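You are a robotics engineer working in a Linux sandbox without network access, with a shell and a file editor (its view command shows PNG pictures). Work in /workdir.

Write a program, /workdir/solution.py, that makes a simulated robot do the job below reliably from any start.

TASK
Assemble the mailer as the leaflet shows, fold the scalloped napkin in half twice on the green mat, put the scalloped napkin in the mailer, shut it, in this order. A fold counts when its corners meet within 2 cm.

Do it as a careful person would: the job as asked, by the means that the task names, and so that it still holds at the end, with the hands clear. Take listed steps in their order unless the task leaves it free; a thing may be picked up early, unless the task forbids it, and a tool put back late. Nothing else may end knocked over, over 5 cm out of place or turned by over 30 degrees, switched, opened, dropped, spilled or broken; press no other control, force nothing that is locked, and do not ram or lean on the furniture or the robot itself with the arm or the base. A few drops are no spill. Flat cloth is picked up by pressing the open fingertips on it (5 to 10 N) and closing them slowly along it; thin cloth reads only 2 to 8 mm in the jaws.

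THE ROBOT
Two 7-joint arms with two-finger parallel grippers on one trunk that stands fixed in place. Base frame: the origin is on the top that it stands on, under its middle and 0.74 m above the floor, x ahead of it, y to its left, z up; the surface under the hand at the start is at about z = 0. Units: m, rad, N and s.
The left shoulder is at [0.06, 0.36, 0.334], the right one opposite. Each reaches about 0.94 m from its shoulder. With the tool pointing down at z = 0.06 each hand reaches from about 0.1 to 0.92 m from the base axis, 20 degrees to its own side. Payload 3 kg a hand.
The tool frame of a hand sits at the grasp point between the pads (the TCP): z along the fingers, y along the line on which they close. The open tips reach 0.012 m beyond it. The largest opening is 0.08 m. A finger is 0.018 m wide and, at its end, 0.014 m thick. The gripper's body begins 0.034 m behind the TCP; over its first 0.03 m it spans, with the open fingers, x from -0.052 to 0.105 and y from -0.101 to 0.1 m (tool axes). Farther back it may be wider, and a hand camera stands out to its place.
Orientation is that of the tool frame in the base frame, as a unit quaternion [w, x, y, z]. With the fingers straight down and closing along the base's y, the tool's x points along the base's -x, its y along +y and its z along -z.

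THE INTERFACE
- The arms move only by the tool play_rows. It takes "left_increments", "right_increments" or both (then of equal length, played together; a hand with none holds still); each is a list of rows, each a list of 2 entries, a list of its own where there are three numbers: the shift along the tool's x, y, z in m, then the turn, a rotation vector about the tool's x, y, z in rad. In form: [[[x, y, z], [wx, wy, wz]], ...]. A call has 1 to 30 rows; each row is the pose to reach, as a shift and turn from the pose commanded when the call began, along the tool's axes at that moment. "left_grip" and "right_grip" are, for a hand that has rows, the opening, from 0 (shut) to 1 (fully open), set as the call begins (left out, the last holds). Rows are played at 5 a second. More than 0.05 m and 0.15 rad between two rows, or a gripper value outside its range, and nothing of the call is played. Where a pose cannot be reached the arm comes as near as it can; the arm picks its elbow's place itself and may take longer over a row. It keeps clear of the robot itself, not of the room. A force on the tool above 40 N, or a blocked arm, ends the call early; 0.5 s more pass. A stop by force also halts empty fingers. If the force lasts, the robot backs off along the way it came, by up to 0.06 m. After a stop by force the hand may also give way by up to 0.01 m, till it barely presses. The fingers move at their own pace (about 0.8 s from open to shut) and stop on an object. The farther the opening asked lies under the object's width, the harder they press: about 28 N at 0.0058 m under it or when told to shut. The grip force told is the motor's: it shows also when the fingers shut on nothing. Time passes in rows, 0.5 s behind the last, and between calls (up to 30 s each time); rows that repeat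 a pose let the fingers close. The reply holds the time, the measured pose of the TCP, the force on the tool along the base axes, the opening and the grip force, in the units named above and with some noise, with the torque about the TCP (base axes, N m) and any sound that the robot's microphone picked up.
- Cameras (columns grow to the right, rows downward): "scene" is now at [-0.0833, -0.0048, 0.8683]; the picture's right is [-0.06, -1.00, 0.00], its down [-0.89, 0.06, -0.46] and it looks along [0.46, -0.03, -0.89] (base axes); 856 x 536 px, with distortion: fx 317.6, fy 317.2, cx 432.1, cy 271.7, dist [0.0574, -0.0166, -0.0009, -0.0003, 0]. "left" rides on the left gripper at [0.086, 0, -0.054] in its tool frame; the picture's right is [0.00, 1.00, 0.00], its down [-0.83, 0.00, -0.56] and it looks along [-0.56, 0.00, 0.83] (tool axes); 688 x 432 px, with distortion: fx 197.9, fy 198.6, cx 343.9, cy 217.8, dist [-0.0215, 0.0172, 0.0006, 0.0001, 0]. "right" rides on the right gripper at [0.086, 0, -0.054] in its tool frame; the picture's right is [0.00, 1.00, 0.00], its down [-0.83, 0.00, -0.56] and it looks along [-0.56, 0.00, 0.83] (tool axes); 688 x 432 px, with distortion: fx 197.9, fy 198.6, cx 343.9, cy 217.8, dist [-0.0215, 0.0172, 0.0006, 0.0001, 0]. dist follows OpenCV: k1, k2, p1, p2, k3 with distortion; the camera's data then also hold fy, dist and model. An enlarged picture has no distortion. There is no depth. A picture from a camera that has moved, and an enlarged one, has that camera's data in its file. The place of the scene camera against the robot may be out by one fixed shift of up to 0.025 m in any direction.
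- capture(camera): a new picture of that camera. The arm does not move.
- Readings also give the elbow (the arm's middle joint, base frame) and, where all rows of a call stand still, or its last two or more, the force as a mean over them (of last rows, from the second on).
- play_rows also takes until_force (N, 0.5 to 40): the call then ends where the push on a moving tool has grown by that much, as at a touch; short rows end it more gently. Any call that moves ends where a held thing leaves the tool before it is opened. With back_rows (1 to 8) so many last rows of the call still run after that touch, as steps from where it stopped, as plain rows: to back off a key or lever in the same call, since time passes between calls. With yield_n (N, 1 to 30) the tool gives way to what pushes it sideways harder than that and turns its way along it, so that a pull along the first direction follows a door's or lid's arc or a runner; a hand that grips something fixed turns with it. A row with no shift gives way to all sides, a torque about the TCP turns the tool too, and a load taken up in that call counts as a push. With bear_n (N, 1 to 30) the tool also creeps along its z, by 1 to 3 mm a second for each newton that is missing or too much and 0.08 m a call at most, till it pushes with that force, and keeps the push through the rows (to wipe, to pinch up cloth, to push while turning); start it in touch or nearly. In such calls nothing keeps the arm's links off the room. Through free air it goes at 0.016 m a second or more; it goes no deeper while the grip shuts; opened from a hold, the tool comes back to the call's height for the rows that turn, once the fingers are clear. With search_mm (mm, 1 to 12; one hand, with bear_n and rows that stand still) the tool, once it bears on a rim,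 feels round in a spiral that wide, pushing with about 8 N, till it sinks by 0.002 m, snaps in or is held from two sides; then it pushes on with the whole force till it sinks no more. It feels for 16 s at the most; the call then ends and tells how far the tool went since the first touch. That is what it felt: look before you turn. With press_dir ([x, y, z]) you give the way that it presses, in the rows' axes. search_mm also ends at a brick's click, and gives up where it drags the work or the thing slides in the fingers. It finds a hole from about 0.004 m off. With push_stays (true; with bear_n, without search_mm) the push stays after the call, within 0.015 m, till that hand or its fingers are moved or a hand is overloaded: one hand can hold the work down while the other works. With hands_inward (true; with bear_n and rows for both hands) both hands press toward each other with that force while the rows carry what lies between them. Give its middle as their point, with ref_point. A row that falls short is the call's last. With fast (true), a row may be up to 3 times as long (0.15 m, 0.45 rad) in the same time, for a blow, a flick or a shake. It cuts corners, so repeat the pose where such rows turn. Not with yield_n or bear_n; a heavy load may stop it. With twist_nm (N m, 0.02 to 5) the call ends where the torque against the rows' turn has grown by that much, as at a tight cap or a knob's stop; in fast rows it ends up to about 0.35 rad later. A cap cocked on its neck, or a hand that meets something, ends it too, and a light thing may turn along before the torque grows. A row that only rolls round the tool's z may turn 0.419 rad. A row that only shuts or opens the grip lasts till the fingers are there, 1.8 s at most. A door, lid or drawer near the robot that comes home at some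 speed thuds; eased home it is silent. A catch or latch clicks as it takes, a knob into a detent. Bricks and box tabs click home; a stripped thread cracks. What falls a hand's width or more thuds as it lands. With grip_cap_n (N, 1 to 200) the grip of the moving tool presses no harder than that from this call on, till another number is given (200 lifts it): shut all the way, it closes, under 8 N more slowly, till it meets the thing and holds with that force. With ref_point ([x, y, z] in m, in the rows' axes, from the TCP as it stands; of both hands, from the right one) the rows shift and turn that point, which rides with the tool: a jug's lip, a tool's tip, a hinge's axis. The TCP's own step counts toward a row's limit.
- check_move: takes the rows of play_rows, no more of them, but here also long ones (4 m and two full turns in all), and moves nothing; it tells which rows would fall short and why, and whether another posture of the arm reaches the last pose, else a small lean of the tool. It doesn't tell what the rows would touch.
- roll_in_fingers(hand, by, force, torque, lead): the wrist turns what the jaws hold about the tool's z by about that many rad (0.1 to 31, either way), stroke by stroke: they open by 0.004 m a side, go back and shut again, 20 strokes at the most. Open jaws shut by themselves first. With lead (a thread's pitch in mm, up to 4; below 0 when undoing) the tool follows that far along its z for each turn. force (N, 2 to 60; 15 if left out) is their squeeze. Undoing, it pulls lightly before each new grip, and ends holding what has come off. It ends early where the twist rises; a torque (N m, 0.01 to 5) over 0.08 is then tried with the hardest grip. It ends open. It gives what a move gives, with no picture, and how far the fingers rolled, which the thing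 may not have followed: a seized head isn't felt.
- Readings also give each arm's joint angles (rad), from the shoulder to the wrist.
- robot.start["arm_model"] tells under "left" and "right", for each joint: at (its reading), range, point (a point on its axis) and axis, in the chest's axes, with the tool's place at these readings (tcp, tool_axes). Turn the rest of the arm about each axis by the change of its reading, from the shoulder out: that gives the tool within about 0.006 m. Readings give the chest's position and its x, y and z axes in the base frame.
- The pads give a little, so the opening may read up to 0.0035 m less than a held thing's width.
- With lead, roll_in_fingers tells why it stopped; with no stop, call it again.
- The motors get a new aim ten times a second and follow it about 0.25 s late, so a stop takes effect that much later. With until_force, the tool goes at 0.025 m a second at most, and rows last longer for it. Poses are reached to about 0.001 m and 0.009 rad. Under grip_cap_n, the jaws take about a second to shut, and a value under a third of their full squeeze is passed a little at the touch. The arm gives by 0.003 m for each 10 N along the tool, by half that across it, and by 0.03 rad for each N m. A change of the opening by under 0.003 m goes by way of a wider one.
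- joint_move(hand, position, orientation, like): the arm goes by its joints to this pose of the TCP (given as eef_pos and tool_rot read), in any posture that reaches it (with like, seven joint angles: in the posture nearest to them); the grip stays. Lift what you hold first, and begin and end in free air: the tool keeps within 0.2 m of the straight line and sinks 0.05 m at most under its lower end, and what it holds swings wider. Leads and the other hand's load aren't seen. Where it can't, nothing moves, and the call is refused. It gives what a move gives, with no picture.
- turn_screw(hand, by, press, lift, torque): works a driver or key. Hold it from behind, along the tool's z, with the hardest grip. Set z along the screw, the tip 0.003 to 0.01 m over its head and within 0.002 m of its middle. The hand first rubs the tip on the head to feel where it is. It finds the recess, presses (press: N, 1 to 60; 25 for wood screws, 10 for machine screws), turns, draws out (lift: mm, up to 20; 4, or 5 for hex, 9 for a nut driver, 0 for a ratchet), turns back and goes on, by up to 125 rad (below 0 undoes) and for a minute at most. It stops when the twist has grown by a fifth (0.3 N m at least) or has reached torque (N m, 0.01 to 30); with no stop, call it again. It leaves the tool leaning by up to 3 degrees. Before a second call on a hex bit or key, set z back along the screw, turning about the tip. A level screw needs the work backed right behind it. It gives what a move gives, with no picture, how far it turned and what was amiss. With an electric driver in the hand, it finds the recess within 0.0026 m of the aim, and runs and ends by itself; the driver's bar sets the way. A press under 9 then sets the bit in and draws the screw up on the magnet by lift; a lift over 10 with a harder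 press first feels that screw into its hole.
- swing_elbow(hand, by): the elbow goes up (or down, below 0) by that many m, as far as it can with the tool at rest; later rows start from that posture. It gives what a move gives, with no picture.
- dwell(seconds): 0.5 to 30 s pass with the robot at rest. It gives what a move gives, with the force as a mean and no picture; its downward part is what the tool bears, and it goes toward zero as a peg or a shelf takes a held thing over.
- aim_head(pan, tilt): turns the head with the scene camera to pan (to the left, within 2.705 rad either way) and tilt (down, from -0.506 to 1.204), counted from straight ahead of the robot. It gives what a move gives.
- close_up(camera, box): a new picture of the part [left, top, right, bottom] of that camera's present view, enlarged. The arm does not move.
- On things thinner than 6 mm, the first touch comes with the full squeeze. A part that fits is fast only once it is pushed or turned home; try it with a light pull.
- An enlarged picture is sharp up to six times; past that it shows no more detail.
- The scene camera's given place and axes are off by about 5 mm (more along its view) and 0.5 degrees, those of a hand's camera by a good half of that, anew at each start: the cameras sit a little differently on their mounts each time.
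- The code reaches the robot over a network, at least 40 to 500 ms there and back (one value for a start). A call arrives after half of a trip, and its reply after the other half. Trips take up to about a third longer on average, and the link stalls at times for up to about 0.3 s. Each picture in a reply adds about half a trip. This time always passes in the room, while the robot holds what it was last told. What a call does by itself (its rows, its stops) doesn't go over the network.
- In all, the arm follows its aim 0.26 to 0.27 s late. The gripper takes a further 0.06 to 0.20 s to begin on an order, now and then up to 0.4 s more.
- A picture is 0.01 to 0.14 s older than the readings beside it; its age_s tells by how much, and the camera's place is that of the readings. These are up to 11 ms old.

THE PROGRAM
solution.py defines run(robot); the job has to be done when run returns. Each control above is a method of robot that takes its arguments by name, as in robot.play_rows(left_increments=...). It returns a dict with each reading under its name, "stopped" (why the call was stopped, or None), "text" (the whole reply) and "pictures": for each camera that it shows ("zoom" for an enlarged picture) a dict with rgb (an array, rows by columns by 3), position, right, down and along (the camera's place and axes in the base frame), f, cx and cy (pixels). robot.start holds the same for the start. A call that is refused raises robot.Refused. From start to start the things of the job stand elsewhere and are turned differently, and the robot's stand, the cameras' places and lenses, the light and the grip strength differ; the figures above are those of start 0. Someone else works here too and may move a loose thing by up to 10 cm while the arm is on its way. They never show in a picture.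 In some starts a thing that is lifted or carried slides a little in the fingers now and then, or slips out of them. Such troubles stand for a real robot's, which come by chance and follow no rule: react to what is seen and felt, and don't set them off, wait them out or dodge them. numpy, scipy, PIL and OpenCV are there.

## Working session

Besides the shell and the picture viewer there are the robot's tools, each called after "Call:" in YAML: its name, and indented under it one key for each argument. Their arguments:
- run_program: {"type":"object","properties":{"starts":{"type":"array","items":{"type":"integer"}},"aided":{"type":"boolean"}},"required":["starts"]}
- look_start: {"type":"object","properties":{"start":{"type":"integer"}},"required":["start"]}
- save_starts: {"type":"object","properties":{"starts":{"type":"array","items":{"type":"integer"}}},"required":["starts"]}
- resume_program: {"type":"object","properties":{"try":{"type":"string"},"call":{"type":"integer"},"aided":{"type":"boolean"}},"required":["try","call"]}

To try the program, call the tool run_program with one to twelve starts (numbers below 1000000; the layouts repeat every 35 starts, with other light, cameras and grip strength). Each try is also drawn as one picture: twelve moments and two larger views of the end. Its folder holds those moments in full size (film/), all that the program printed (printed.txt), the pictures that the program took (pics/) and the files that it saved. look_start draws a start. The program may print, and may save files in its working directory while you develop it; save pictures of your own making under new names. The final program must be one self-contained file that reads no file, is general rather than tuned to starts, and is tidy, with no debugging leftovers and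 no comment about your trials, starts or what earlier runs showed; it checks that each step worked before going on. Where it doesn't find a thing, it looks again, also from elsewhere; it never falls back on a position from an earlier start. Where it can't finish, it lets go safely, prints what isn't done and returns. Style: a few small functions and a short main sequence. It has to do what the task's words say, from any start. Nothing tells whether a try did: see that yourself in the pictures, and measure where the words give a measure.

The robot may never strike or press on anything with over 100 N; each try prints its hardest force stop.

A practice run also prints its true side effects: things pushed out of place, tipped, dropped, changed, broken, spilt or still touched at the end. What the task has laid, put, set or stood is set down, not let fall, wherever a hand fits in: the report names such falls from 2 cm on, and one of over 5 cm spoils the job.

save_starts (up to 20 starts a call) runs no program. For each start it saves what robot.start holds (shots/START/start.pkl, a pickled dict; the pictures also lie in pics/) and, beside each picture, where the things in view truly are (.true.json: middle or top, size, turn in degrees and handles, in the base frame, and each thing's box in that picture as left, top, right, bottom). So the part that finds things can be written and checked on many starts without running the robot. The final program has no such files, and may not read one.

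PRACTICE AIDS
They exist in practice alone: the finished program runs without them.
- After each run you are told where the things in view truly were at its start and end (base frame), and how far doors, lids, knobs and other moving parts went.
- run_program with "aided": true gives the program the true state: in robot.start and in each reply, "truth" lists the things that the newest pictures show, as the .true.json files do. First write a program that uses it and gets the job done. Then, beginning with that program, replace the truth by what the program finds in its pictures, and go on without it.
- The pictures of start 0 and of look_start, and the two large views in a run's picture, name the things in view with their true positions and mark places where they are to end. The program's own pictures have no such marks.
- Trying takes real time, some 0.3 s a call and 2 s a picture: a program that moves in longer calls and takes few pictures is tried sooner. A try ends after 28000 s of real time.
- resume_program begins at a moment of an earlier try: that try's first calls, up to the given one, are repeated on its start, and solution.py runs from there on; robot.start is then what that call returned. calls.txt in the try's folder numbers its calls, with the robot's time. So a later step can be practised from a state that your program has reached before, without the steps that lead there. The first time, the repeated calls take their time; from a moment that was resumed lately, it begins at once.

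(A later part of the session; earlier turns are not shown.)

```bash
cd /workdir; ls; cat src/core.py src/card.py
```

```text
dev
pics
runs
shots
solution.py
src
start0
import cv2
import numpy as np
from scipy.spatial.transform import Rotation

HANDS = ('left', 'right')
UP, ACROSS = np.array([0., 0., 1.]), np.array([1., 0., 0.])
TIP = 0.0124          # finger ends beyond the TCP
HALF = 0.0085         # half the width of a finger
THICK = 0.0133        # thickness of a finger end
CARD = 0.003


class Failed(Exception):
    """A step that could not be completed."""


# ---------------------------------------------------------------- geometry

def vec(*values):
    return np.array(values, float)


def sin(degrees):
    return np.sin(np.radians(degrees))


def cos(degrees):
    return np.cos(np.radians(degrees))


def wrap(degrees):
    return (degrees + 180) % 360 - 180


def heading(v):
    return np.degrees(np.arctan2(v[1], v[0]))


def shift(x=0., y=0., z=0.):
    pose = np.eye(4)
    pose[:3, 3] = x, y, z
    return pose


def spin(axis, degrees, about=(0, 0, 0)):
    pose = np.eye(4)
    pose[:3, :3] = Rotation.from_rotvec(np.radians(degrees) * vec(*axis)).as_matrix()
    pose[:3, 3] = about - pose[:3, :3] @ about
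    return pose


def flat(x, y, yaw):
    return shift(x, y) @ spin(UP, yaw)


def apply(pose, points):
    return np.asarray(points, float) @ pose[:3, :3].T + pose[:3, 3]


def tool(at, facing, lean=0., toward=0., point=(0, 0, 0), nod=0.):
    """Pose of a hand that has `point` (tool axes, from between the finger ends) at `at`.

    `facing` is the direction of its camera side; the wrist leans by `nod` that way and by `lean` to `toward`.
    """
    turn = spin((-sin(toward), cos(toward), 0), lean) @ spin(UP, facing) @ spin((0, 1, 0), nod)
    return shift(*at) @ turn @ np.diag([1., -1, -1, 1]) @ shift(-point[0], -point[1], -point[2] - TIP)


def mirror(pose, side):
    """The same hand pose for the other side of the y axis, when `side` is -1."""
    return np.diag([side, 1, 1, 1.]) @ pose @ np.diag([1, side, 1, 1.])


def between(a, b, t):
    pose = np.eye(4)
    turn = Rotation.from_matrix(a[:3, :3].T @ b[:3, :3]).as_rotvec()
    pose[:3, :3] = a[:3, :3] @ Rotation.from_rotvec(turn * t).as_matrix()
    pose[:3, 3] = a[:3, 3] + t * (b[:3, 3] - a[:3, 3])
    return pose


def gap(a, b):
    turn = Rotation.from_matrix(a[:3, :3].T @ b[:3, :3]).magnitude()
    return np.linalg.norm(a[:3, 3] - b[:3, 3]), turn


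# ---------------------------------------------------------------- moving the arms

class Rig:
    """The robot, with the pose that each hand was last told to take."""

    def __init__(self, robot):
        self.robot = robot
        self.now = robot.start
        self.aim = {hand: self.pose(hand) for hand in HANDS}
        self.swing = {'left': 0., 'right': 0.}
        self.folds, self.holder = {}, None

    def call(self, control, **arguments):
        reply = getattr(self.robot, control)(**arguments)
        if 'left_eef_pos' in reply:
            self.now = reply
        return reply

    def pose(self, hand):
        w, x, y, z = self.now[hand + '_tool_rot']
        pose = shift(*self.now[hand + '_eef_pos'])
        pose[:3, :3] = Rotation.from_quat([x, y, z, w]).as_matrix()
        return pose

    def force(self, hand):
        return vec(*self.now[hand + '_ft_force'])

    def width(self, hand):
        return self.now[hand + '_gripper_width']

    def heard(self, sound):
        return any(line.startswith('heard') and sound in line for line in self.now['text'].splitlines())

    def move(self, paths, speed=0.2, rate=0.7, rest=0, grip=None, folding=(), **options):
        """Lead the hands through their lists of poses together.

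        `grip` maps hands to openings, `folding` creases to the angles that the move leaves them at.
        """
        self.folds.update(folding)
        paths = {hand: [self.aim[hand]] + list(path) for hand, path in paths.items()}
        rows = {hand: [] for hand in paths}
        for i in range(max(map(len, paths.values())) - 1):
            legs = {hand: (path[min(i, len(path) - 1)], path[min(i + 1, len(path) - 1)])
                    for hand, path in paths.items()}
            seconds = max(max(far / speed, turn / rate) for far, turn in (gap(*leg) for leg in legs.values()))
            count = max(1, int(np.ceil(5 * seconds - 0.01)))
            for hand, leg in legs.items():
                rows[hand] += [between(*leg, k / count) for k in range(1, count + 1)]
        rows = {hand: poses + poses[-1:] * rest for hand, poses in rows.items()}
        for first in range(0, max(map(len, rows.values())), 30):
            self.play({hand: poses[first:first + 30] for hand, poses in rows.items()}, grip or {}, options)
            grip = None

    def play(self, rows, grip, options, again=1):
        """Play up to 30 rows; after a jolt that has passed, the hands go on to where they were meant to."""
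        arguments = dict(options)
        for hand, poses in rows.items():
            steps = [np.linalg.inv(self.aim[hand]) @ pose for pose in poses]
            arguments[hand + '_increments'] = [
                [step[:3, 3].tolist(), Rotation.from_matrix(step[:3, :3]).as_rotvec().tolist()] for step in steps]
            if hand in grip:
                arguments[hand + '_grip'] = float(np.clip(grip[hand] / 0.08, 0, 1))
        stopped = self.call('play_rows', **arguments)['stopped']
        if not stopped:
            self.aim.update({hand: self.pose(hand) if 'bear_n' in options else poses[-1]
                             for hand, poses in rows.items()})
            return
        count = len(next(iter(rows.values())))
        meant = {hand: rows.get(hand, [self.aim[hand]] * count) for hand in HANDS}
        self.aim = {hand: self.pose(hand) for hand in HANDS}
        if not again:
            raise Failed('a move was stopped: %s' % stopped)
        row = int(np.argmin([sum(np.dot(gap(self.aim[hand], meant[hand][i]), (1, 0.1)) for hand in rows)
                             for i in range(count)]))
        back = max(gap(self.aim[hand], meant[hand][row])[0] for hand in HANDS)
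        steps = np.linspace(0, 1, int(back / 0.006) + 3)[1:]
        self.play({hand: [between(self.aim[hand], meant[hand][row], t) for t in steps] for hand in HANDS}, {}, {}, 0)
        self.play({hand: poses[row:] for hand, poses in rows.items()}, grip, options, 0)

    def swing_to(self, hand, pose, posture):
        """Go by the joints, to end in `posture`."""
        turn = np.roll(Rotation.from_matrix(pose[:3, :3]).as_quat(), 1)
        stopped = self.call('joint_move', hand=hand, position=pose[:3, 3].tolist(), orientation=turn.tolist(),
                            like=posture.tolist())['stopped']
        self.aim[hand] = self.pose(hand)
        if stopped:
            raise Failed('a move was stopped: %s' % stopped)

    def go(self, hand, *poses, grip=None, **options):
        self.move({hand: poses}, grip=None if grip is None else {hand: grip}, **options)

    def set_grip(self, hand, opening, rest=4):
        self.go(hand, self.aim[hand], grip=opening, rest=rest)

    def press(self, hand, touching, newtons):
        """From just above, come down to the pose `touching` and keep a push there."""
        self.go(hand, shift(z=0.004) @ touching, speed=0.08)
        self.go(hand, shift(z=-0.0005 * newtons) @ touching, speed=0.01, rest=1)


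# ---------------------------------------------------------------- the mailer
# Mailer frame: origin on the table under the middle of the base, x to its right, y to its lid.

WALL_Y = 0.0865       # front and back creases
WALL = 0.0475         # height of the front wall
LID_REACH = 0.2575    # from the back crease to the edge of the tuck


def both_halves(half):
    return half + [(-x, y) for x, y in half[::-1]]


def card_panels():
    """Panel name: parent, a point of its crease, the way it runs from there, flat outline."""
    panels = {
        'base': (None, (0, 0), (1, 0), both_halves([(.098, -.0865), (.098, .0865)])),
        'front': ('base', (0, -.0865), (0, -1), both_halves([(.095, -.0865), (.095, -.134), (.0105, -.134),
                                                            (.0074, -.1266), (.001, -.1235)])[::-1]),
        'back': ('base', (0, .0865), (0, 1), both_halves([(.095, .0865), (.095, .1346)])),
        'lid': ('back', (0, .1346), (0, 1), both_halves([(.087, .1346), (.087, .3043)])),
        'tuck': ('lid', (0, .3043), (0, 1), both_halves([(.082, .3043), (.082, .322), (.079, .333),
                                                        (.071, .341), (.06, .344)]))}
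    ear = [(.095, .0885), (.173, .0895), (.177, .094), (.177, .116), (.152, .128), (.095, .132)]
    sided = {
        'front ear': ('front', .095, [(x, -y) for x, y in ear]),
        'back ear': ('back', .095, ear),
        'outer': ('base', .098, [(.098, -.0865), (.1463, -.0865), (.1463, .0865), (.098, .0865)]),
        'top': ('outer', .1463, [(.1463, -.083), (.153, -.083), (.153, .083), (.1463, .083)]),
        'inner': ('top', .153, [(.153, -.083), (.1985, -.0805), (.1985, -.062), (.2015, -.06), (.2015, -.032),
                                (.1985, -.03), (.1985, .03), (.2015, .032), (.2015, .06), (.1985, .062),
                                (.1985, .0805), (.153, .083)]),
        'wing': ('lid', .087, [(.087, .137), (.095, .141), (.107, .158), (.119, .185), (.1255, .208),
                               (.1255, .283), (.087, .296)])}
    for side in (1, -1):
        for name, (parent, crease, outline) in sided.items():
            panels[name, side] = (parent if parent in panels else (parent, side), (side * crease, 0), (side, 0),
                                  [(side * x, y) for x, y in outline])
    return panels


PANELS = card_panels()


def panel_poses(box, folds):
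    """Where each panel has been taken from its flat place, with the creases at the angles `folds`."""
    poses = {None: box}
    for name, (parent, crease, way, _) in PANELS.items():
        poses[name] = poses[parent] @ spin((way[1], -way[0], 0), folds.get(name, 0), (*crease, CARD / 2))
    return poses


def card_points(box, folds, above=-1.):
    """Points spread over the card, leaving out those lower than `above`."""
    points = []
    for name, pose in panel_poses(box, folds).items():
        if name:
            rim = np.array(PANELS[name][3])
            rim = np.concatenate([np.linspace(a, b, int(np.linalg.norm(b - a) / 0.03) + 1, endpoint=False)
                                  for a, b in zip(rim, np.roll(rim, -1, 0))])
            spread = np.concatenate([rim, (rim[::2] + rim.mean(0)) / 2, [rim.mean(0)]])
            points.append(apply(pose, np.c_[spread, np.full(len(spread), CARD / 2)]))
    points = np.concatenate(points)
    points = points[points[:, 2] > above]
    return points[np.unique(np.round(points / 0.012), axis=0, return_index=True)[1]]
```

```bash
cd /workdir; cat src/plan.py
```

```text
# ---------------------------------------------------------------- reach and clearance

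BACK_WALL, SIDE_WALL = 0.38, 0.83     # from the middle of the mat
MAT = 0.158                           # half its size
CLEAR = 0.03


class Arm:
    """Kinematics of one arm, for many postures at once."""

    def __init__(self, start, hand):
        model, chest = start['arm_model'][hand], vec(*start['chest position'])
        self.side = 1 if hand == 'left' else -1
        self.zero = vec(*model['at'])
        self.low, self.high = np.transpose(model['range'])
        self.points = model['point'] + chest
        self.axes = model['axis'] / np.linalg.norm(model['axis'], axis=1, keepdims=True)
        self.tool = shift(*(model['tcp'] + chest))
        self.tool[:3, :3] = Rotation.from_matrix(np.transpose(model['tool_axes'])).as_matrix()
        self.inward = -self.side * np.sign(self.forward(np.array([[0, 0, 0, 1.5, 0, 1.5, 0]]))[2][5, 0, 1])

    def forward(self, q):
        """Tool poses, and a point and the direction of every joint axis."""
        pose, points, axes = np.tile(np.eye(4), (len(q), 1, 1)), [], []
        for point, axis, angle in zip(self.points, self.axes, (q - self.zero).T):
            points.append(pose[:, :3] @ np.r_[point, 1])
            axes.append(pose[:, :3, :3] @ axis)
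            joint = np.tile(np.eye(4), (len(q), 1, 1))
            joint[:, :3, :3] = Rotation.from_rotvec(np.outer(angle, axis)).as_matrix()
            joint[:, :3, 3] = point - joint[:, :3, :3] @ point
            pose = pose @ joint
        return pose @ self.tool, np.array(points), np.array(axes)

    def solve(self, q, goals, rounds=4, swing=None):
        """Postures near `q` that reach the goals, and by how much they miss them.

        `swing` asks for an elbow that far out of the upright plane through shoulder and wrist.
        """
        low, high = self.low + 0.02, self.high - 0.02
        for left in range(rounds, -1, -1):
            pose, points, axes = self.forward(q)
            turn = Rotation.from_matrix(goals[:, :3, :3] @ pose[:, :3, :3].transpose(0, 2, 1)).as_rotvec()
            error = np.c_[goals[:, :3, 3] - pose[:, :3, 3], 0.3 * turn]
            if not left:
                return q, np.linalg.norm(error, axis=1)
            slope = np.concatenate([np.cross(axes, pose[:, :3, 3] - points), 0.3 * axes], 2).transpose(1, 2, 0)
            eased = (slope * np.clip(np.minimum(q - low, high - q) / 0.3, 0.02, 1)[:, None]).transpose(0, 2, 1)
            inverse = eased @ np.linalg.inv(slope @ eased + 1e-4 * np.eye(6))
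            drift = 0.3 * (np.maximum(0, 0.5 - q + low) - np.maximum(0, 0.5 - high + q))
            if swing is not None:
                out = np.cross(UP, points[5] - points[0]) * self.side
                out /= np.linalg.norm(out, axis=1, keepdims=True)
                lever = (np.cross(axes[:3], points[3] - points[:3]) * out).sum(2).T
                drift[:, :3] += 10 * lever * (swing - ((points[3] - points[0]) * out).sum(1))[:, None]
            step = (inverse @ error[..., None] + (left > 2) * (np.eye(7) - inverse @ slope) @ drift[..., None])[..., 0]
            q = np.clip(q + step / np.maximum(1, abs(step).max(1, keepdims=True) / 0.3), low, high)

    def reach(self, goals, swing=0.):
        """Elbow-up postures for the goals, found afresh."""
        wrist = goals[:, :3, 3] - 0.2 * goals[:, :3, 2] - self.points[0]
        q = np.tile([0, 0.3, 0, 2.2, 0, 0.64, 0], (len(goals), 1))
        q[:, 0] = np.arctan2(wrist[:, 1], wrist[:, 0]) * np.sign(self.axes[0, 2])
        pose, _, axes = self.forward(q)
        roll = np.radians(facing_of(goals) - facing_of(pose)) * np.sign(axes[6, :, 2])
        middle = (self.low[6] + self.high[6]) / 2
        q[:, 6] = (roll - middle + np.pi) % (2 * np.pi) - np.pi + middle
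        return self.solve(np.clip(q, self.low + 0.05, self.high - 0.05), goals, 14, swing)[0]

    def balls(self, q):
        """The arm as balls (x, y, z, radius): 4 column, 4 upper arm, 13 forearm, 15 hand, 2 fingers."""
        pose, p, a = self.forward(q)
        bulge = p[5] + 0.075 * self.inward * a[5]

        def hand(x, y, z):
            return pose[:, :3] @ (x, y, z, 1)
        links = [(p[0] - 0.22 * UP, p[0], .085, 4), (p[1], p[2], .075, 4),
                 (p[3] - .055 * a[3], p[3] + .055 * a[3], .065, 2), (bulge + .4 * (p[3] - p[5]), bulge, .05, 3),
                 (p[3], p[4], .065, 6), (p[5] - .03 * a[5], p[5] + .03 * a[5], .06, 2),
                 (hand(0, 0, -.25), hand(0, 0, -.12), .052, 4), (hand(.085, 0, -.068),) * 2 + (.022, 1),
                 (hand(-.02, -.075, -.061), hand(-.02, .075, -.061), .027, 5),
                 (hand(.01, -.075, -.061), hand(.01, .075, -.061), .027, 5),
                 (hand(0, -.04, 0), hand(0, .04, 0), .012, 2)]
        return np.stack([np.c_[start + t * (end - start), np.full(len(q), radius)]
                         for start, end, radius, count in links for t in np.linspace(0, 1, count)], 1)


def facing_of(poses):
    """Direction of the camera side of hands, as it would be if they stood upright."""
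    x, z = poses[..., :3, 0], poses[..., :3, 2]
    x = x - x[..., 2:] * (z - UP) / (z[..., 2:] - 1)
    return np.degrees(np.arctan2(x[..., 1], x[..., 0]))


def as_balls(points):
    return np.concatenate([points, np.zeros(points.shape[:-1] + (1,))], -1)


def apart(a, b):
    """Least gap between two sets of balls, for each of many cases."""
    centres = a[..., :, None, :3].astype('f4') - b[..., None, :, :3].astype('f4')
    gaps = np.sqrt(np.einsum('...i,...i', centres, centres)) - a[..., :, None, 3] - b[..., None, :, 3]
    return gaps.min((-1, -2), initial=1.)


def room_gap(rig, balls):
    x, y, z, radius = np.moveaxis(balls, -1, 0)
    front, end = rig.leaflet
    leaflet = np.linalg.norm(np.maximum(0, [0.93 * (front + 0.4 * z - x), end - y, z - 0.265]), axis=0) + 0.01
    return (np.min([rig.mat[0] + BACK_WALL - x, y - rig.mat[1] + SIDE_WALL - 0.015, leaflet], 0) - radius).min(-1)


def arm_gap(rig, hand, q):
    """How much an arm in the postures `q` has to spare, and its balls."""
    arm = rig.arms[hand]
    balls = arm.balls(q)
    pole = np.hypot(balls[:, 8:, 0] + 0.05, balls[:, 8:, 1]) - balls[:, 8:, 3] - 0.02
    return np.min([0.4 * np.minimum(q - arm.low, arm.high - q).min(1) - 0.01, apart(balls[:, 19:], balls[:, :5]),
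                   room_gap(rig, balls[:, 8:]), pole.min(1)], 0), balls


def posture(rig, hand):
    return np.array([rig.now[hand + '_joint angles']])


def other(hand):
    return HANDS[hand == 'left']


def raised(arm, q, pose, heights=(0.07, 0.12, 0.18, 0.25, 0.32)):
    """Postures with the hand lifted from `pose` to each of the heights."""
    found = []
    for height in heights:
        q = arm.solve(q, (shift(z=max(0., height - pose[2, 3])) @ pose)[None], 6)[0]
        found.append(q[0])
    return found


def best_route(rig, hand, goal):
    """Postures on the way up, across and down to `goal` that keep clear of things; and the room to spare."""
    arm, start = rig.arms[hand], posture(rig, hand)
    end = arm.reach(goal[None], rig.swing[hand])
    ups, downs = raised(arm, start, rig.aim[hand]), raised(arm, end, goal)
    middles = np.array([(up + down) / 2 for up in ups for down in downs])
    poses = arm.forward(middles)[0]
    detours = [arm.solve(middles, shift(*by) @ poses, 6, rig.swing[hand])[0]
               for by in ((0, 0, .1), (.12, 0, 0), (-.12, 0, 0), (0, .12, 0), (0, -.12, 0))]
    routes = np.array([(start[0], ups[i // len(downs)], middle, downs[i % len(downs)], end[0])
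                       for some in [middles] + detours for i, middle in enumerate(some)])
    card = as_balls(card_points(rig.box, rig.folds, 0.02))
    neighbour = rig.arms[other(hand)].balls(posture(rig, other(hand)))[0]
    spare, tips = np.ones(len(routes)), []
    for leg, count in enumerate((2, 8, 8, 3)):
        for t in np.linspace(0, 1, count + 1)[:-1] + 0.5 / count:
            room, balls = arm_gap(rig, hand, (1 - t) * routes[:, leg] + t * routes[:, leg + 1])
            near = apart(balls[:, 8:] if leg in (1, 2) else balls[:, 8:-12], card) + 0.01
            low = balls[:, -12:, 2].min(1) - 0.02 if leg in (1, 2) else room
            spare = np.min([spare, room, near, low, apart(balls[:, 8:], neighbour) + 0.01], 0)
            tips.append(balls[:, -1, :3])
    effort = np.linalg.norm(np.diff(tips, axis=0), axis=2).sum(0) + 0.2 * (np.arange(len(routes)) >= len(middles))
    best = np.argmin(effort + 30 * np.maximum(0, CLEAR - spare))
    return routes[best, [1, 3] if best < len(middles) else [1, 2, 3]], spare[best]


def travel(rig, hand, goal, grip=None):
    if isinstance(rig, Rehearsal):
        return rig.jump(hand, goal)
    postures, rig.spare = best_route(rig, hand, goal)
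    poses = rig.arms[hand].forward(postures)[0]
    rise = max(0., poses[0, 2, 3] - rig.aim[hand][2, 3])
    if rise > 0.01 or grip is not None and abs(grip - rig.width(hand)) > 0.005:
        rig.go(hand, shift(z=rise) @ rig.aim[hand], grip=grip)
    for pose, q in zip(poses[1:], postures[1:]):
        rig.swing_to(hand, pose, q)
    rig.go(hand, goal, grip=grip)


class Rehearsal(Rig):
    """Stands in for the robot and notes the poses that a step asks for, in the mailer's frame."""

    def __init__(self, folds):
        self.box, self.folds = np.eye(4), dict(folds)
        self.aim, self.moments, self.holder = {}, [], None

    def call(self, control, **arguments):
        pass

    def width(self, hand):
        return 0.

    def heard(self, sound):
        return True

    def jump(self, hand, goal):
        self.aim[hand] = goal
        self.moments.append((hand, goal, True, dict(self.folds)))

    def move(self, paths, folding=(), **_):
        before = dict(self.folds)
        for hand, path in paths.items():
            for part, pose in enumerate(path, 1):
                for name in folding:
                    self.folds[name] = np.interp(part, (0, len(path)), (before.get(name, 0), folding[name]))
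                far, turn = gap(pose, [moment[1] for moment in self.moments if moment[0] == hand][-1])
                if far > 0.04 or turn > 0.3:
                    self.moments.append((hand, pose, False, dict(self.folds)))
            self.aim[hand] = path[-1]


def card_gap(rig, places, folds):
    """How far the card stays from the mat, the room and the right arm's foot, at each of `places`."""
    points = as_balls(card_points(np.eye(4), folds) @ places[:, :3, :3].transpose(0, 2, 1) + places[:, None, :3, 3])
    x, y, z = points[..., 0], points[..., 1], points[..., 2]
    mat = np.maximum(np.maximum(abs(x - rig.mat[0]), abs(y - rig.mat[1])) - MAT, z - 0.01) + CLEAR
    foot = np.maximum(x - 0.15, abs(y + 0.36) - 0.09) + 0.015
    return np.minimum(np.minimum(mat, foot).min(1), room_gap(rig, points) + 0.01)


def step_gap(rig, step, places):
    """How much there is to spare when `step` is done with the mailer at each of `places`."""
    trial = Rehearsal(rig.folds)
    step(trial)
    spare, q, balls = card_gap(rig, places, rig.folds), {}, {}
    for hand, pose, afresh, folds in trial.moments:
        arm, goals = rig.arms[hand], places @ pose
        q[hand], miss = arm.solve(arm.reach(goals, rig.swing[hand]) if afresh else q[hand], goals, 5)
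        room, balls[hand] = arm_gap(rig, hand, q[hand])
        room = np.where(miss > 0.004, -miss, room)
        links = np.concatenate([some[:, 8:21] for some in balls.values()], 1)
        links[..., :3] = (links[..., :3] - places[:, None, :3, 3]) @ places[:, :3, :3]
        spare = np.min([spare, room, apart(links, as_balls(card_points(np.eye(4), folds, 0.1))) + 0.02], 0)
        if len(balls) == 2:
            spare = np.minimum(spare, apart(balls['left'][:, 8:], balls['right']) + 0.015)
    return spare


def slide_gap(rig, grip, path):
    """How much there is to spare while the mailer is taken by `grip` through the places `path`."""
    places = np.array([between(a, b, t) for a, b in zip([rig.box] + path, path) for t in np.linspace(0, 1, 8)])
    trial = Rehearsal(rig.folds)
    take_front_wall(trial, *grip)
    spare = card_gap(rig, places, trial.folds)
    spare = [np.maximum(spare, spare - min(spare[0] - 0.025, 0)).min() + 0.005]
    hand, arm = grip[0], rig.arms[grip[0]]
    q = posture(rig, hand) if grip == rig.holder else arm.reach((rig.box @ trial.held)[None], rig.swing[hand])
    for place in places:
        q, miss = arm.solve(q, (place @ trial.held)[None], 6)
        room, balls = arm_gap(rig, hand, q)
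        spare += [-miss[0] if miss[0] > 0.004 else room[0] + 0.01,
                  apart(balls[0, 8:21], as_balls(card_points(place, trial.folds, 0.1))) + 0.03]
    return min(spare)


def best_place(rig, ways, yaws):
    """Which of the `ways` of doing a step has most room, and where the mailer should stand for it.

    Returns the way, the grip on the front wall that takes the mailer there (None if it may stay) and its path.
    """
    here = [step_gap(rig, way, rig.box[None])[0] for way in ways]
    rig.spare = max(here),
    if max(here) < CLEAR:
        places = np.array([flat(x, rig.mat[1] - y, yaw) for x in np.arange(0.28, 0.56, 0.03)
                           for y in np.arange(0.29, 0.58, 0.03) for yaw in yaws])
        places = places[card_gap(rig, places, rig.folds) > 0.015]
        spare = np.minimum([step_gap(rig, way, places) for way in ways], CLEAR + 0.01)
        worth = spare.max(0) - [np.dot(gap(rig.box, place), (0.02, 0.004)) for place in places]
        grips = sorted([('left', -1), ('right', 1), ('left', 1), ('right', -1)], key=lambda grip: grip != rig.holder)
        for i in np.argsort(-worth)[:12]:
            if spare[:, i].max() < max(here) + 0.006:
                continue
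            middle = between(rig.box, places[i], 0.5)
            for grip in grips:
                for path in [[]] + [[shift(x, y) @ middle] for x, y in ((0, -.06), (.06, -.06), (-.06, -.06), (0, -.12))]:
                    if slide_gap(rig, grip, path + [places[i]]) > 0.022:
                        rig.spare += spare[:, i].max(),
                        return ways[spare[:, i].argmax()], grip, path + [places[i]]
    return ways[np.argmax(here)], None, []


def swept(rig, step):
    """The hand that begins `step`, and the room that it and the card take up till the other hand joins in."""
    trial = Rehearsal(rig.folds)
    step(trial)
    first, balls = trial.moments[0][0], []
    arm = rig.arms[first]
    for hand, pose, afresh, folds in trial.moments:
        if hand != first:
            break
        goal = (rig.box @ pose)[None]
        q = arm.solve(arm.reach(goal, rig.swing[hand]) if afresh else q, goal, 5)[0]
        balls += [arm.balls(q)[0, 8:], as_balls(card_points(rig.box, folds, 0.06))]
        if afresh:
            balls.append(arm.balls(arm.solve(q, shift(z=0.1) @ goal, 5)[0])[0, 8:])
    return first, np.concatenate(balls)


def stand_clear(rig, hand, balls):
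    """Take a hand to a resting place, unless it is well away from `balls` already."""
    arm, y = rig.arms[hand], rig.mat[1]
    if apart(arm.balls(posture(rig, hand))[0, 8:], balls) > 0.05:
        return
    if hand == 'left':
        rests = [tool((x, y + by, z), 150) for x, by, z in ((.33, -.03, .2), (.33, .1, .2), (.38, .28, .3))]
    else:
        rests = [tool((x, max(y - by, -0.62), z), 190) for z in (.3, .42, .54) for by in (.55, .66) for x in (.42, .52, .33)]
    room, arms = arm_gap(rig, hand, arm.reach(np.array(rests), rig.swing[hand]))
    travel(rig, hand, rests[np.argmax(np.min([room + 0.025, apart(arms[:, 8:], balls), 0.065 + 0 * room], 0))])
```

```bash
cd /workdir; cat src/box.py
```

```text
# ---------------------------------------------------------------- assembling the mailer

def sweep(start, end, step=6):
    return np.linspace(start, end, int(abs(end - start) / step) + 2)


def hold_down(rig, hand, touching, newtons=14, opening=0.08):
    let_go(rig)
    travel(rig, hand, shift(z=0.015) @ touching, opening)
    rig.press(hand, touching, newtons)


def hold_side(rig, hand, side, lean=0):
    """Press on a flat side wall; a hand that leans out has its camera outside."""
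    touching = tool((0.185, -0.005, CARD), 0 if lean else 180, lean, 0, (HALF, 0, 0))
    hold_down(rig, hand, rig.box @ mirror(touching, side))


def let_up(rig, hand, height=0.06):
    rig.go(hand, shift(z=0.008) @ rig.aim[hand], speed=0.03)
    rig.go(hand, shift(z=height) @ rig.aim[hand])


def take_front_wall(rig, hand='left', side=-1):
    """Grip the front wall upright near its end on `side`, leaning out of the other hand's way."""
    def at(y, z):
        return shift(y=y) @ spin(ACROSS, 5, (0, -WALL_Y, 0)) @ mirror(tool((0.066, -WALL_Y, z), 0, 15, 0), side)
    if rig.holder == (hand, side):
        return
    let_go(rig)
    early = -0.01 if rig.folds['front'] < 70 else 0
    travel(rig, hand, rig.box @ at(early, 0.065), grip=0.08 if early else 0.05)
    rig.go(hand, rig.box @ at(early, 0.018), speed=0.08)
    if early:
        rig.go(hand, rig.box @ at(0, 0.018), grip=0.06, speed=0.02)
        rig.go(hand, rig.aim[hand], grip=0.03, rest=1)
    rig.set_grip(hand, 0)
    rig.holder, rig.held, rig.folds['front'] = (hand, side), at(0, 0.018), 85


def hold_front_wall(rig, hand, side, newtons=10):
    take_front_wall(rig, hand, side)
    rig.go(hand, shift(z=-0.0004 * newtons) @ rig.box @ rig.held, speed=0.01)


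def let_go(rig):
    if rig.holder:
        hand, rig.holder = rig.holder[0], None
        rig.go(hand, rig.box @ rig.held, speed=0.02)
        rig.folds['front'] = 86 if rig.folds.get(('inner', 1)) or rig.folds.get(('inner', -1)) else 52
        release(rig, hand, 0.08 if rig.folds['front'] < 70 else 0.03)


def release(rig, hand, opening=0.08, back=0.05):
    rig.set_grip(hand, opening)
    rig.go(hand, rig.aim[hand] @ shift(z=-back), speed=0.1)


def slide_box(rig, path):
    places = [between(a, b, t) for a, b in zip([rig.box] + path, path) for t in np.linspace(0, 1, 7)]
    rig.go(rig.holder[0], *[place @ rig.held for place in places], speed=0.08, rate=0.5, rest=1)
    rig.box = path[-1]


def edge_pose(first, second, lean=0., overlap=0.):
    """Open fingers at a flap's edge (frame: y into the flap); each is given as (advance, height)."""
    (y1, z1), (y2, z2) = first, second
    span = 0.08 + THICK
    return (shift(0, (y1 + y2) / 2, (z1 + z2) / 2 + 0.07 * abs(z1 - z2))
            @ spin(UP, np.degrees((y1 - y2) / span))
            @ spin((0, -1, 0), np.degrees((z1 - z2) / span))
            @ tool((0, 0, 0), -90, lean, -90, (-HALF, 0, -overlap)))


def walk_edge_up(rig, hand, edge, load=0.0035, high=0.015):
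    """Get the edge of a flat flap onto the faces of the fingers; returns the edge frame as felt.

    One finger lifts the edge by friction, the other stays on the table and takes it over.
    """
    start = shift(z=-0.0002) @ edge @ edge_pose((-0.004, 0), (-0.008, 0))
    travel(rig, hand, shift(z=0.02) @ start, grip=0.08)
    rig.go(hand, start, speed=0.025, rest=1)
    inward = edge[:3, 1]
    rig.go(hand, start, rest=8, bear_n=4, press_dir=(start[:3, :3].T @ inward).tolist())
    edge = edge @ shift(y=(rig.aim[hand] - start)[:3, 3] @ inward - 0.004)
    for steps in ([((load - 0.0005, 0), (-0.004, 0))],
                  [((load, high), (-0.004, 0))],
                  [((load, high), (0, 0)), ((load, high), (load, 0)), ((load - 0.002, high), (load + 0.0007, 0)),
                   ((-0.002, high), (load + 0.0007, 0))],
                  [((-0.002, 0), (load + 0.0007, 0)), ((load, 0), (load, 0))]):
        rig.go(hand, *[edge @ edge_pose(*step) for step in steps], speed=0.01, rate=0.2, rest=2)
    rig.go(hand, *[edge @ edge_pose((load, high), (load, high), lean, (high - 2 * HALF * sin(lean)) / cos(lean))
                   for lean in (8, 16, 24, 32)], rest=2)
    return edge


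def raise_front_wall(rig):
    hold_down(rig, 'right', rig.box @ tool((0, 0.04, CARD + 0.0533 * sin(5.5)), 180, 5.5, 90), 18)
    edge = walk_edge_up(rig, 'left', rig.box @ flat(0, -WALL_Y - WALL, 0))
    arc = [(WALL * (1 - cos(t)) + 0.0035, 0.012 + WALL * sin(t)) for t in (10, 18, 26, 35, 50, 70, 90)]
    rig.go('left', *[edge @ edge_pose(p, p, 35, 0.007) for p in arc], speed=0.02, rate=0.3, rest=2)
    rig.go('left', shift(*-0.045 * edge[:3, 1]) @ rig.aim['left'], speed=0.04)
    rig.folds['front'] = 48
    let_up(rig, 'right')


def lid_arc(box, start, end):
    """Poses of a hand behind the lid that take it from one slope to another."""
    poses = []
    for slope in sweep(start, end):
        r = LID_REACH - np.interp(slope, (15, 30, 60, 112, 135, 155), (0.004, 0.01, 0.02, 0.03, 0.11, 0.14))
        lean = np.interp(slope, (15, 45, 100, 130, 155), (5, 12, 20, 20, 15))
        poses.append(box @ tool((0, WALL_Y + r * cos(slope), r * sin(slope)), 90, lean, 90, (-HALF, 0, 0)))
    return poses


def raise_back_wall(rig, x=0.07, lean=12, angle=58):
    """Break the back crease by swinging the base up round it."""
    def swung(start, end):
        return [rig.box @ shift(0, 2 * WALL_Y - 0.171 * cos(t) - 0.002 * (1 - sin(t)), 0.171 * sin(t)) @ rig.held
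                for t in sweep(start, end)]
    hold_down(rig, 'right', rig.box @ tool((x, 0.11, CARD), 90, lean, 90, (HALF, 0, 0)), 15, 0)
    take_front_wall(rig)
    rig.go('left', *swung(0, angle), speed=0.08, rest=1)
    rig.call('dwell', seconds=3)
    rig.go('left', *swung(angle, 34), speed=0.1)
    rig.go('right', shift(z=0.008) @ rig.aim['right'], speed=0.03)
    rig.go('right', rig.box @ shift(0.03, 0.03, 0.12) @ np.linalg.inv(rig.box) @ rig.aim['right'])
    rig.go('left', *swung(34, 0), speed=0.1, rest=1, folding={'back': 26})


def crease_back_wall(rig, hand, side, lean, angle=145):
    hold_side(rig, other(hand), side, lean)
    start = rig.folds['back'] - 11
    travel(rig, hand, lid_arc(rig.box, start, start)[0], grip=0.05)
    rig.go(hand, *lid_arc(rig.box, start, angle), speed=0.12, rest=1, folding={'back': angle})
    rig.call('dwell', seconds=4)
    rig.go(hand, *lid_arc(rig.box, angle, 65), speed=0.12, rest=1, folding={'back': 78})
    let_up(rig, other(hand))


def fold_ear(rig, hand, side, end):
    """Fold an ear of the front (`end` -1) or back (1) wall far enough that it stays square."""
    name = 'back ear' if end > 0 else 'front ear'
    wall = panel_poses(np.eye(4), rig.folds)[name.split()[0]]

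    def pusher(t, clear=0.):
        ear = wall @ spin((0, -1, 0), t, (0.095, 0, CARD / 2))
        normal = -ear[:3, 2]
        if end > 0:
            pose, along = tool((0, 0, 0), np.interp(t, (10, 110, 150), (0, -75, -95)), 12, -65), 0.068
        else:
            pose, along = tool((0, 0, 0), 0, 10, 40), 0.05
        corners = [pose[:3, :3] @ (x, y * (THICK + 0.25 * z), -z) for x in (-HALF, HALF) for y in (-1, 1)
                   for z in (0, 0.018)]
        stand_off = CARD / 2 + clear - min(corner @ normal for corner in corners)
        at = apply(ear, (0.095 + np.interp(t, (0, 140), (along, 0.043)), end * (WALL_Y + 0.018), CARD / 2))
        return rig.box @ mirror(shift(*at + stand_off * normal) @ pose, side)
    first, last = rig.folds.get((name, side), 0), 161 if end > 0 else 157
    start = pusher(first - 3, 0.008)
    travel(rig, hand, shift(*0.025 * side * (end > 0) * rig.box[:3, 0]) @ start, grip=0)
    rig.go(hand, start, *[pusher(t) for t in sweep(first, last, 10)], speed=0.06, rest=1)
    rig.call('dwell', seconds=3)
    rig.go(hand, *[pusher(t) for t in sweep(last, 80, 10)], speed=0.08)
    rig.go(hand, shift(*0.02 * side * (end > 0) * rig.box[:3, 0] + 0.05 * UP) @ rig.aim[hand])
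    rig.folds[name, side] = 90


def fold_ears(rig, hand, side):
    hold_front_wall(rig, other(hand), -side)
    fold_ear(rig, hand, side, -1)
    fold_ear(rig, hand, side, 1)


def close_side(rig, hand, side):
    """Stand a side wall up, roll its inner wall over the ears and pinch the tabs home."""
    def pusher(x, z, lean, across):
        """The point of the finger ends that lies `across` from the hand's middle, inward, is at (x, z)."""
        return rig.box @ mirror(tool((x, -0.046, z), -90, lean, 0, (0, across, 0)), side)

    def on_arc(t, opening=0.):
        r = np.interp(t, (7, 40), (0.087, 0.083))
        return pusher(0.098 + r * cos(t), CARD / 2 + r * sin(t), 20, opening / 2 + THICK)

    def on_inner_wall(bend, along):
        x = 0.098 - 0.0067 * sin(bend / 2) - along * sin(bend) + CARD / 2 * cos(bend)
        z = 0.0498 + 0.0067 * cos(bend / 2) + along * cos(bend) + CARD / 2 * sin(bend)
        return pusher(x, z, 20, wide / 2 + THICK)
    holder, wide = other(hand), 0.05
    hold_front_wall(rig, holder, -side)
    held, pressing = rig.box @ rig.held, rig.aim[holder]
    far = 0.098 if rig.folds.get(('inner', -side)) else 0.2
    roll = spin(rig.box[:3, 1], -side * np.degrees(0.048 / (0.2 + far)), apply(rig.box, (-side * far, 0, 0)))
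    travel(rig, hand, shift(*0.035 * side * rig.box[:3, 0] + 0.004 * UP) @ on_arc(7), grip=0)
    rig.go(holder, held, roll @ held, speed=0.04, rate=0.15, rest=1)
    rig.go(hand, on_arc(7), speed=0.04, rest=1)
    rig.go(holder, held, pressing, speed=0.02, rate=0.1, rest=1)
    rig.go(hand, *[on_arc(t) for t in sweep(7, 52)], speed=0.04, rest=1)
    rig.go(hand, *[on_arc(t, wide) for t in sweep(66, 88)], grip=wide, speed=0.04, rest=1)
    rig.go(hand, *[on_inner_wall(t, 0.026 + t / 7000) for t in sweep(10, 70, 10)], speed=0.03, rest=1)
    rig.go(hand, pusher(0.119, 0.038, 20, -wide / 2), speed=0.02)
    rig.go(hand, pusher(0.102, 0.036, 10, -0.018), pusher(0.083, 0.033, 0, 0), grip=0.036, speed=0.02)
    for z in (0.033, 0.018, 0.013, 0.02, 0.016):
        rig.go(hand, pusher(0.088, z, 0, 0), pusher(0.0935, z, 0, 0), speed=0.025)
        rig.set_grip(hand, 0, rest=3)
        home = rig.width(hand) < 0.0115 and click_home(rig, hand)
        rig.go(hand, pusher(0.0935, z, 0, 0), grip=0.027, grip_cap_n=200, rest=2, speed=0.025)
        if home:
            break
    rig.go(hand, pusher(0.0935, 0.075, 0, 0), speed=0.1)
    rig.folds.update({(name, side): 90 for name in ('outer', 'top', 'inner', 'front ear', 'back ear')})
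    rig.folds['back'] = 86


def click_home(rig, hand):
    """With a side wall pinched lightly, draw its inner layer down till the tabs are heard."""
    rig.go(hand, rig.aim[hand], grip=0, grip_cap_n=12, rest=2)
    for _ in range(3):
        if rig.heard('click') or rig.force(hand)[2] > 28:
            break
        rig.go(hand, shift(z=-0.004) @ rig.aim[hand], speed=0.01, rest=1)
    return rig.heard('click')


# ---------------------------------------------------------------- the lid
# Lid frame: origin on its hinge, z along it, y out of its top; its tilt is 0 upright and 90 shut.

LID = 0.1697


def lid_frame(tilt):
    return shift(0, 0.089, 0.0495) @ spin(ACROSS, tilt)


def lid_tilt(rig):
    return rig.folds['back'] + rig.folds['lid'] - 90


def fold_wing(rig, hand, side, lean=45, facing=0, angle=105):
    def gripping(t, back=0.):
        pose = spin(UP, -t, (0.087, 0, 0)) @ tool((0.104, 0, 0.132), facing, lean, 0) @ shift(z=-back)
        return rig.box @ lid_frame(lid_tilt(rig)) @ mirror(pose, side)
    hold_front_wall(rig, other(hand), -side)
    travel(rig, hand, gripping(0, 0.045), grip=0.05)
    rig.go(hand, gripping(0), speed=0.08)
    rig.set_grip(hand, 0)
    rig.go(hand, *[gripping(t) for t in sweep(0, angle, 8)], rest=1, folding={('wing', side): angle})
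    rig.call('dwell', seconds=3)
    rig.go(hand, *[gripping(t) for t in sweep(angle, 60, 8)], folding={('wing', side): 60})
    release(rig, hand, 0.03, 0.045)


def fold_tuck(rig, hand, side, lean=0, facing=0, angle=100):
    def gripping(t, back=0.):
        pose = spin(ACROSS, t, (0, 0, LID)) @ tool((0.03, 0, LID + 0.011), facing, lean, 0) @ shift(z=-back)
        return rig.box @ lid_frame(lid_tilt(rig)) @ mirror(pose, side)
    hold_front_wall(rig, other(hand), -side)
    travel(rig, hand, gripping(0, 0.045), grip=0.06)
    rig.go(hand, gripping(0), speed=0.08)
    rig.set_grip(hand, 0)
    rig.go(hand, *[gripping(t) for t in sweep(0, angle, 8)], rest=1, folding={'tuck': angle})
    rig.call('dwell', seconds=3)
    rig.go(hand, *[gripping(t) for t in sweep(angle, 58, 8)], folding={'tuck': 58})
    release(rig, hand, 0.03, 0.045)


def lower_lid(rig, pitch=55, lean=45, end=78, stay=63):
    """Clamp the wings in with both hands and bring the lid down till the side walls hold them."""
    def clamps(tilt, out=0., sink=0.):
        pose = (shift(0.085 + out, -0.002, 0.135 - sink) @ spin(UP, -6) @ spin(ACROSS, -pitch)
                @ tool((0, 0, 0), 0, lean, 0, (-HALF, 0, 0)))
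        return {hand: rig.box @ lid_frame(tilt) @ mirror(pose, side) for hand, side in zip(HANDS, (-1, 1))}

    def both(stages, **options):
        rig.move({hand: [stage[hand] for stage in stages] for hand in HANDS}, **options)
    let_go(rig)
    start = lid_tilt(rig)
    for hand in HANDS:
        travel(rig, hand, clamps(start, 0.04)[hand], grip=0)
    both([clamps(start, 0.02), clamps(start)], speed=0.02, rest=1, folding={('wing', 1): 90, ('wing', -1): 90})
    both([clamps(t, 0, np.interp(t, (start, start + 5, 45), (0, 0.002, 0.001))) for t in sweep(start, end, 4)],
         speed=0.05, rest=1, folding={'lid': end + 4})
    rig.call('dwell', seconds=5)
    both([clamps(t) for t in sweep(end, stay, 4)], speed=0.05, rest=1, folding={'lid': stay})
    both([clamps(stay, 0.015)], speed=0.02)
    both([clamps(stay, 0.04), clamps(20, 0.04)], speed=0.12)


def tuck_in(rig, hand, side, stop_lean=30, stop_nod=18, lean=21):
    """With the other hand as a stop behind the mailer, curl the tuck in behind the front wall and press the lid shut."""
    def curling(tilt, out=0.):
        pose = tool((0.012, -0.166 - out, -0.018), 180, 32, -90, (0, -0.02, 0), lean)
        return rig.box @ lid_frame(tilt) @ mirror(spin(ACROSS, -90) @ pose, side)

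    def on_lid(z):
        return rig.box @ mirror(tool((0.005, -0.07, z), 180, 0, 0, (HALF, 0.0266, 0), lean), side)
    stop = rig.box @ mirror(tool((0.02, 0.092, 0.029), 90, stop_lean, 0, (-HALF, 0, 0), stop_nod), side)
    travel(rig, other(hand), shift(*0.012 * rig.box[:3, 1]) @ stop, grip=0.04)
    rig.go(other(hand), stop, speed=0.03)
    travel(rig, hand, curling(50, 0.022), grip=0.04)
    rig.go(hand, *[curling(t, 0.022) for t in sweep(50, 68)], speed=0.05, rest=1, folding={'lid': 72})
    rig.go(hand, curling(68), speed=0.03, rest=1, folding={'tuck': 102})
    rig.go(hand, *[curling(t) for t in sweep(68, 80, 3)], speed=0.02, rest=1, folding={'lid': 84})
    rig.go(hand, curling(80, 0.015), on_lid(0.11), speed=0.05)
    rig.go(hand, on_lid(0.06), speed=0.04)
    rig.press(hand, on_lid(0.0511), 8)
    rig.call('dwell', seconds=4)
    let_up(rig, hand)
    rig.go(other(hand), shift(*0.015 * rig.box[:3, 1]) @ stop, speed=0.05)
    rig.folds.update(lid=90, tuck=90)
```

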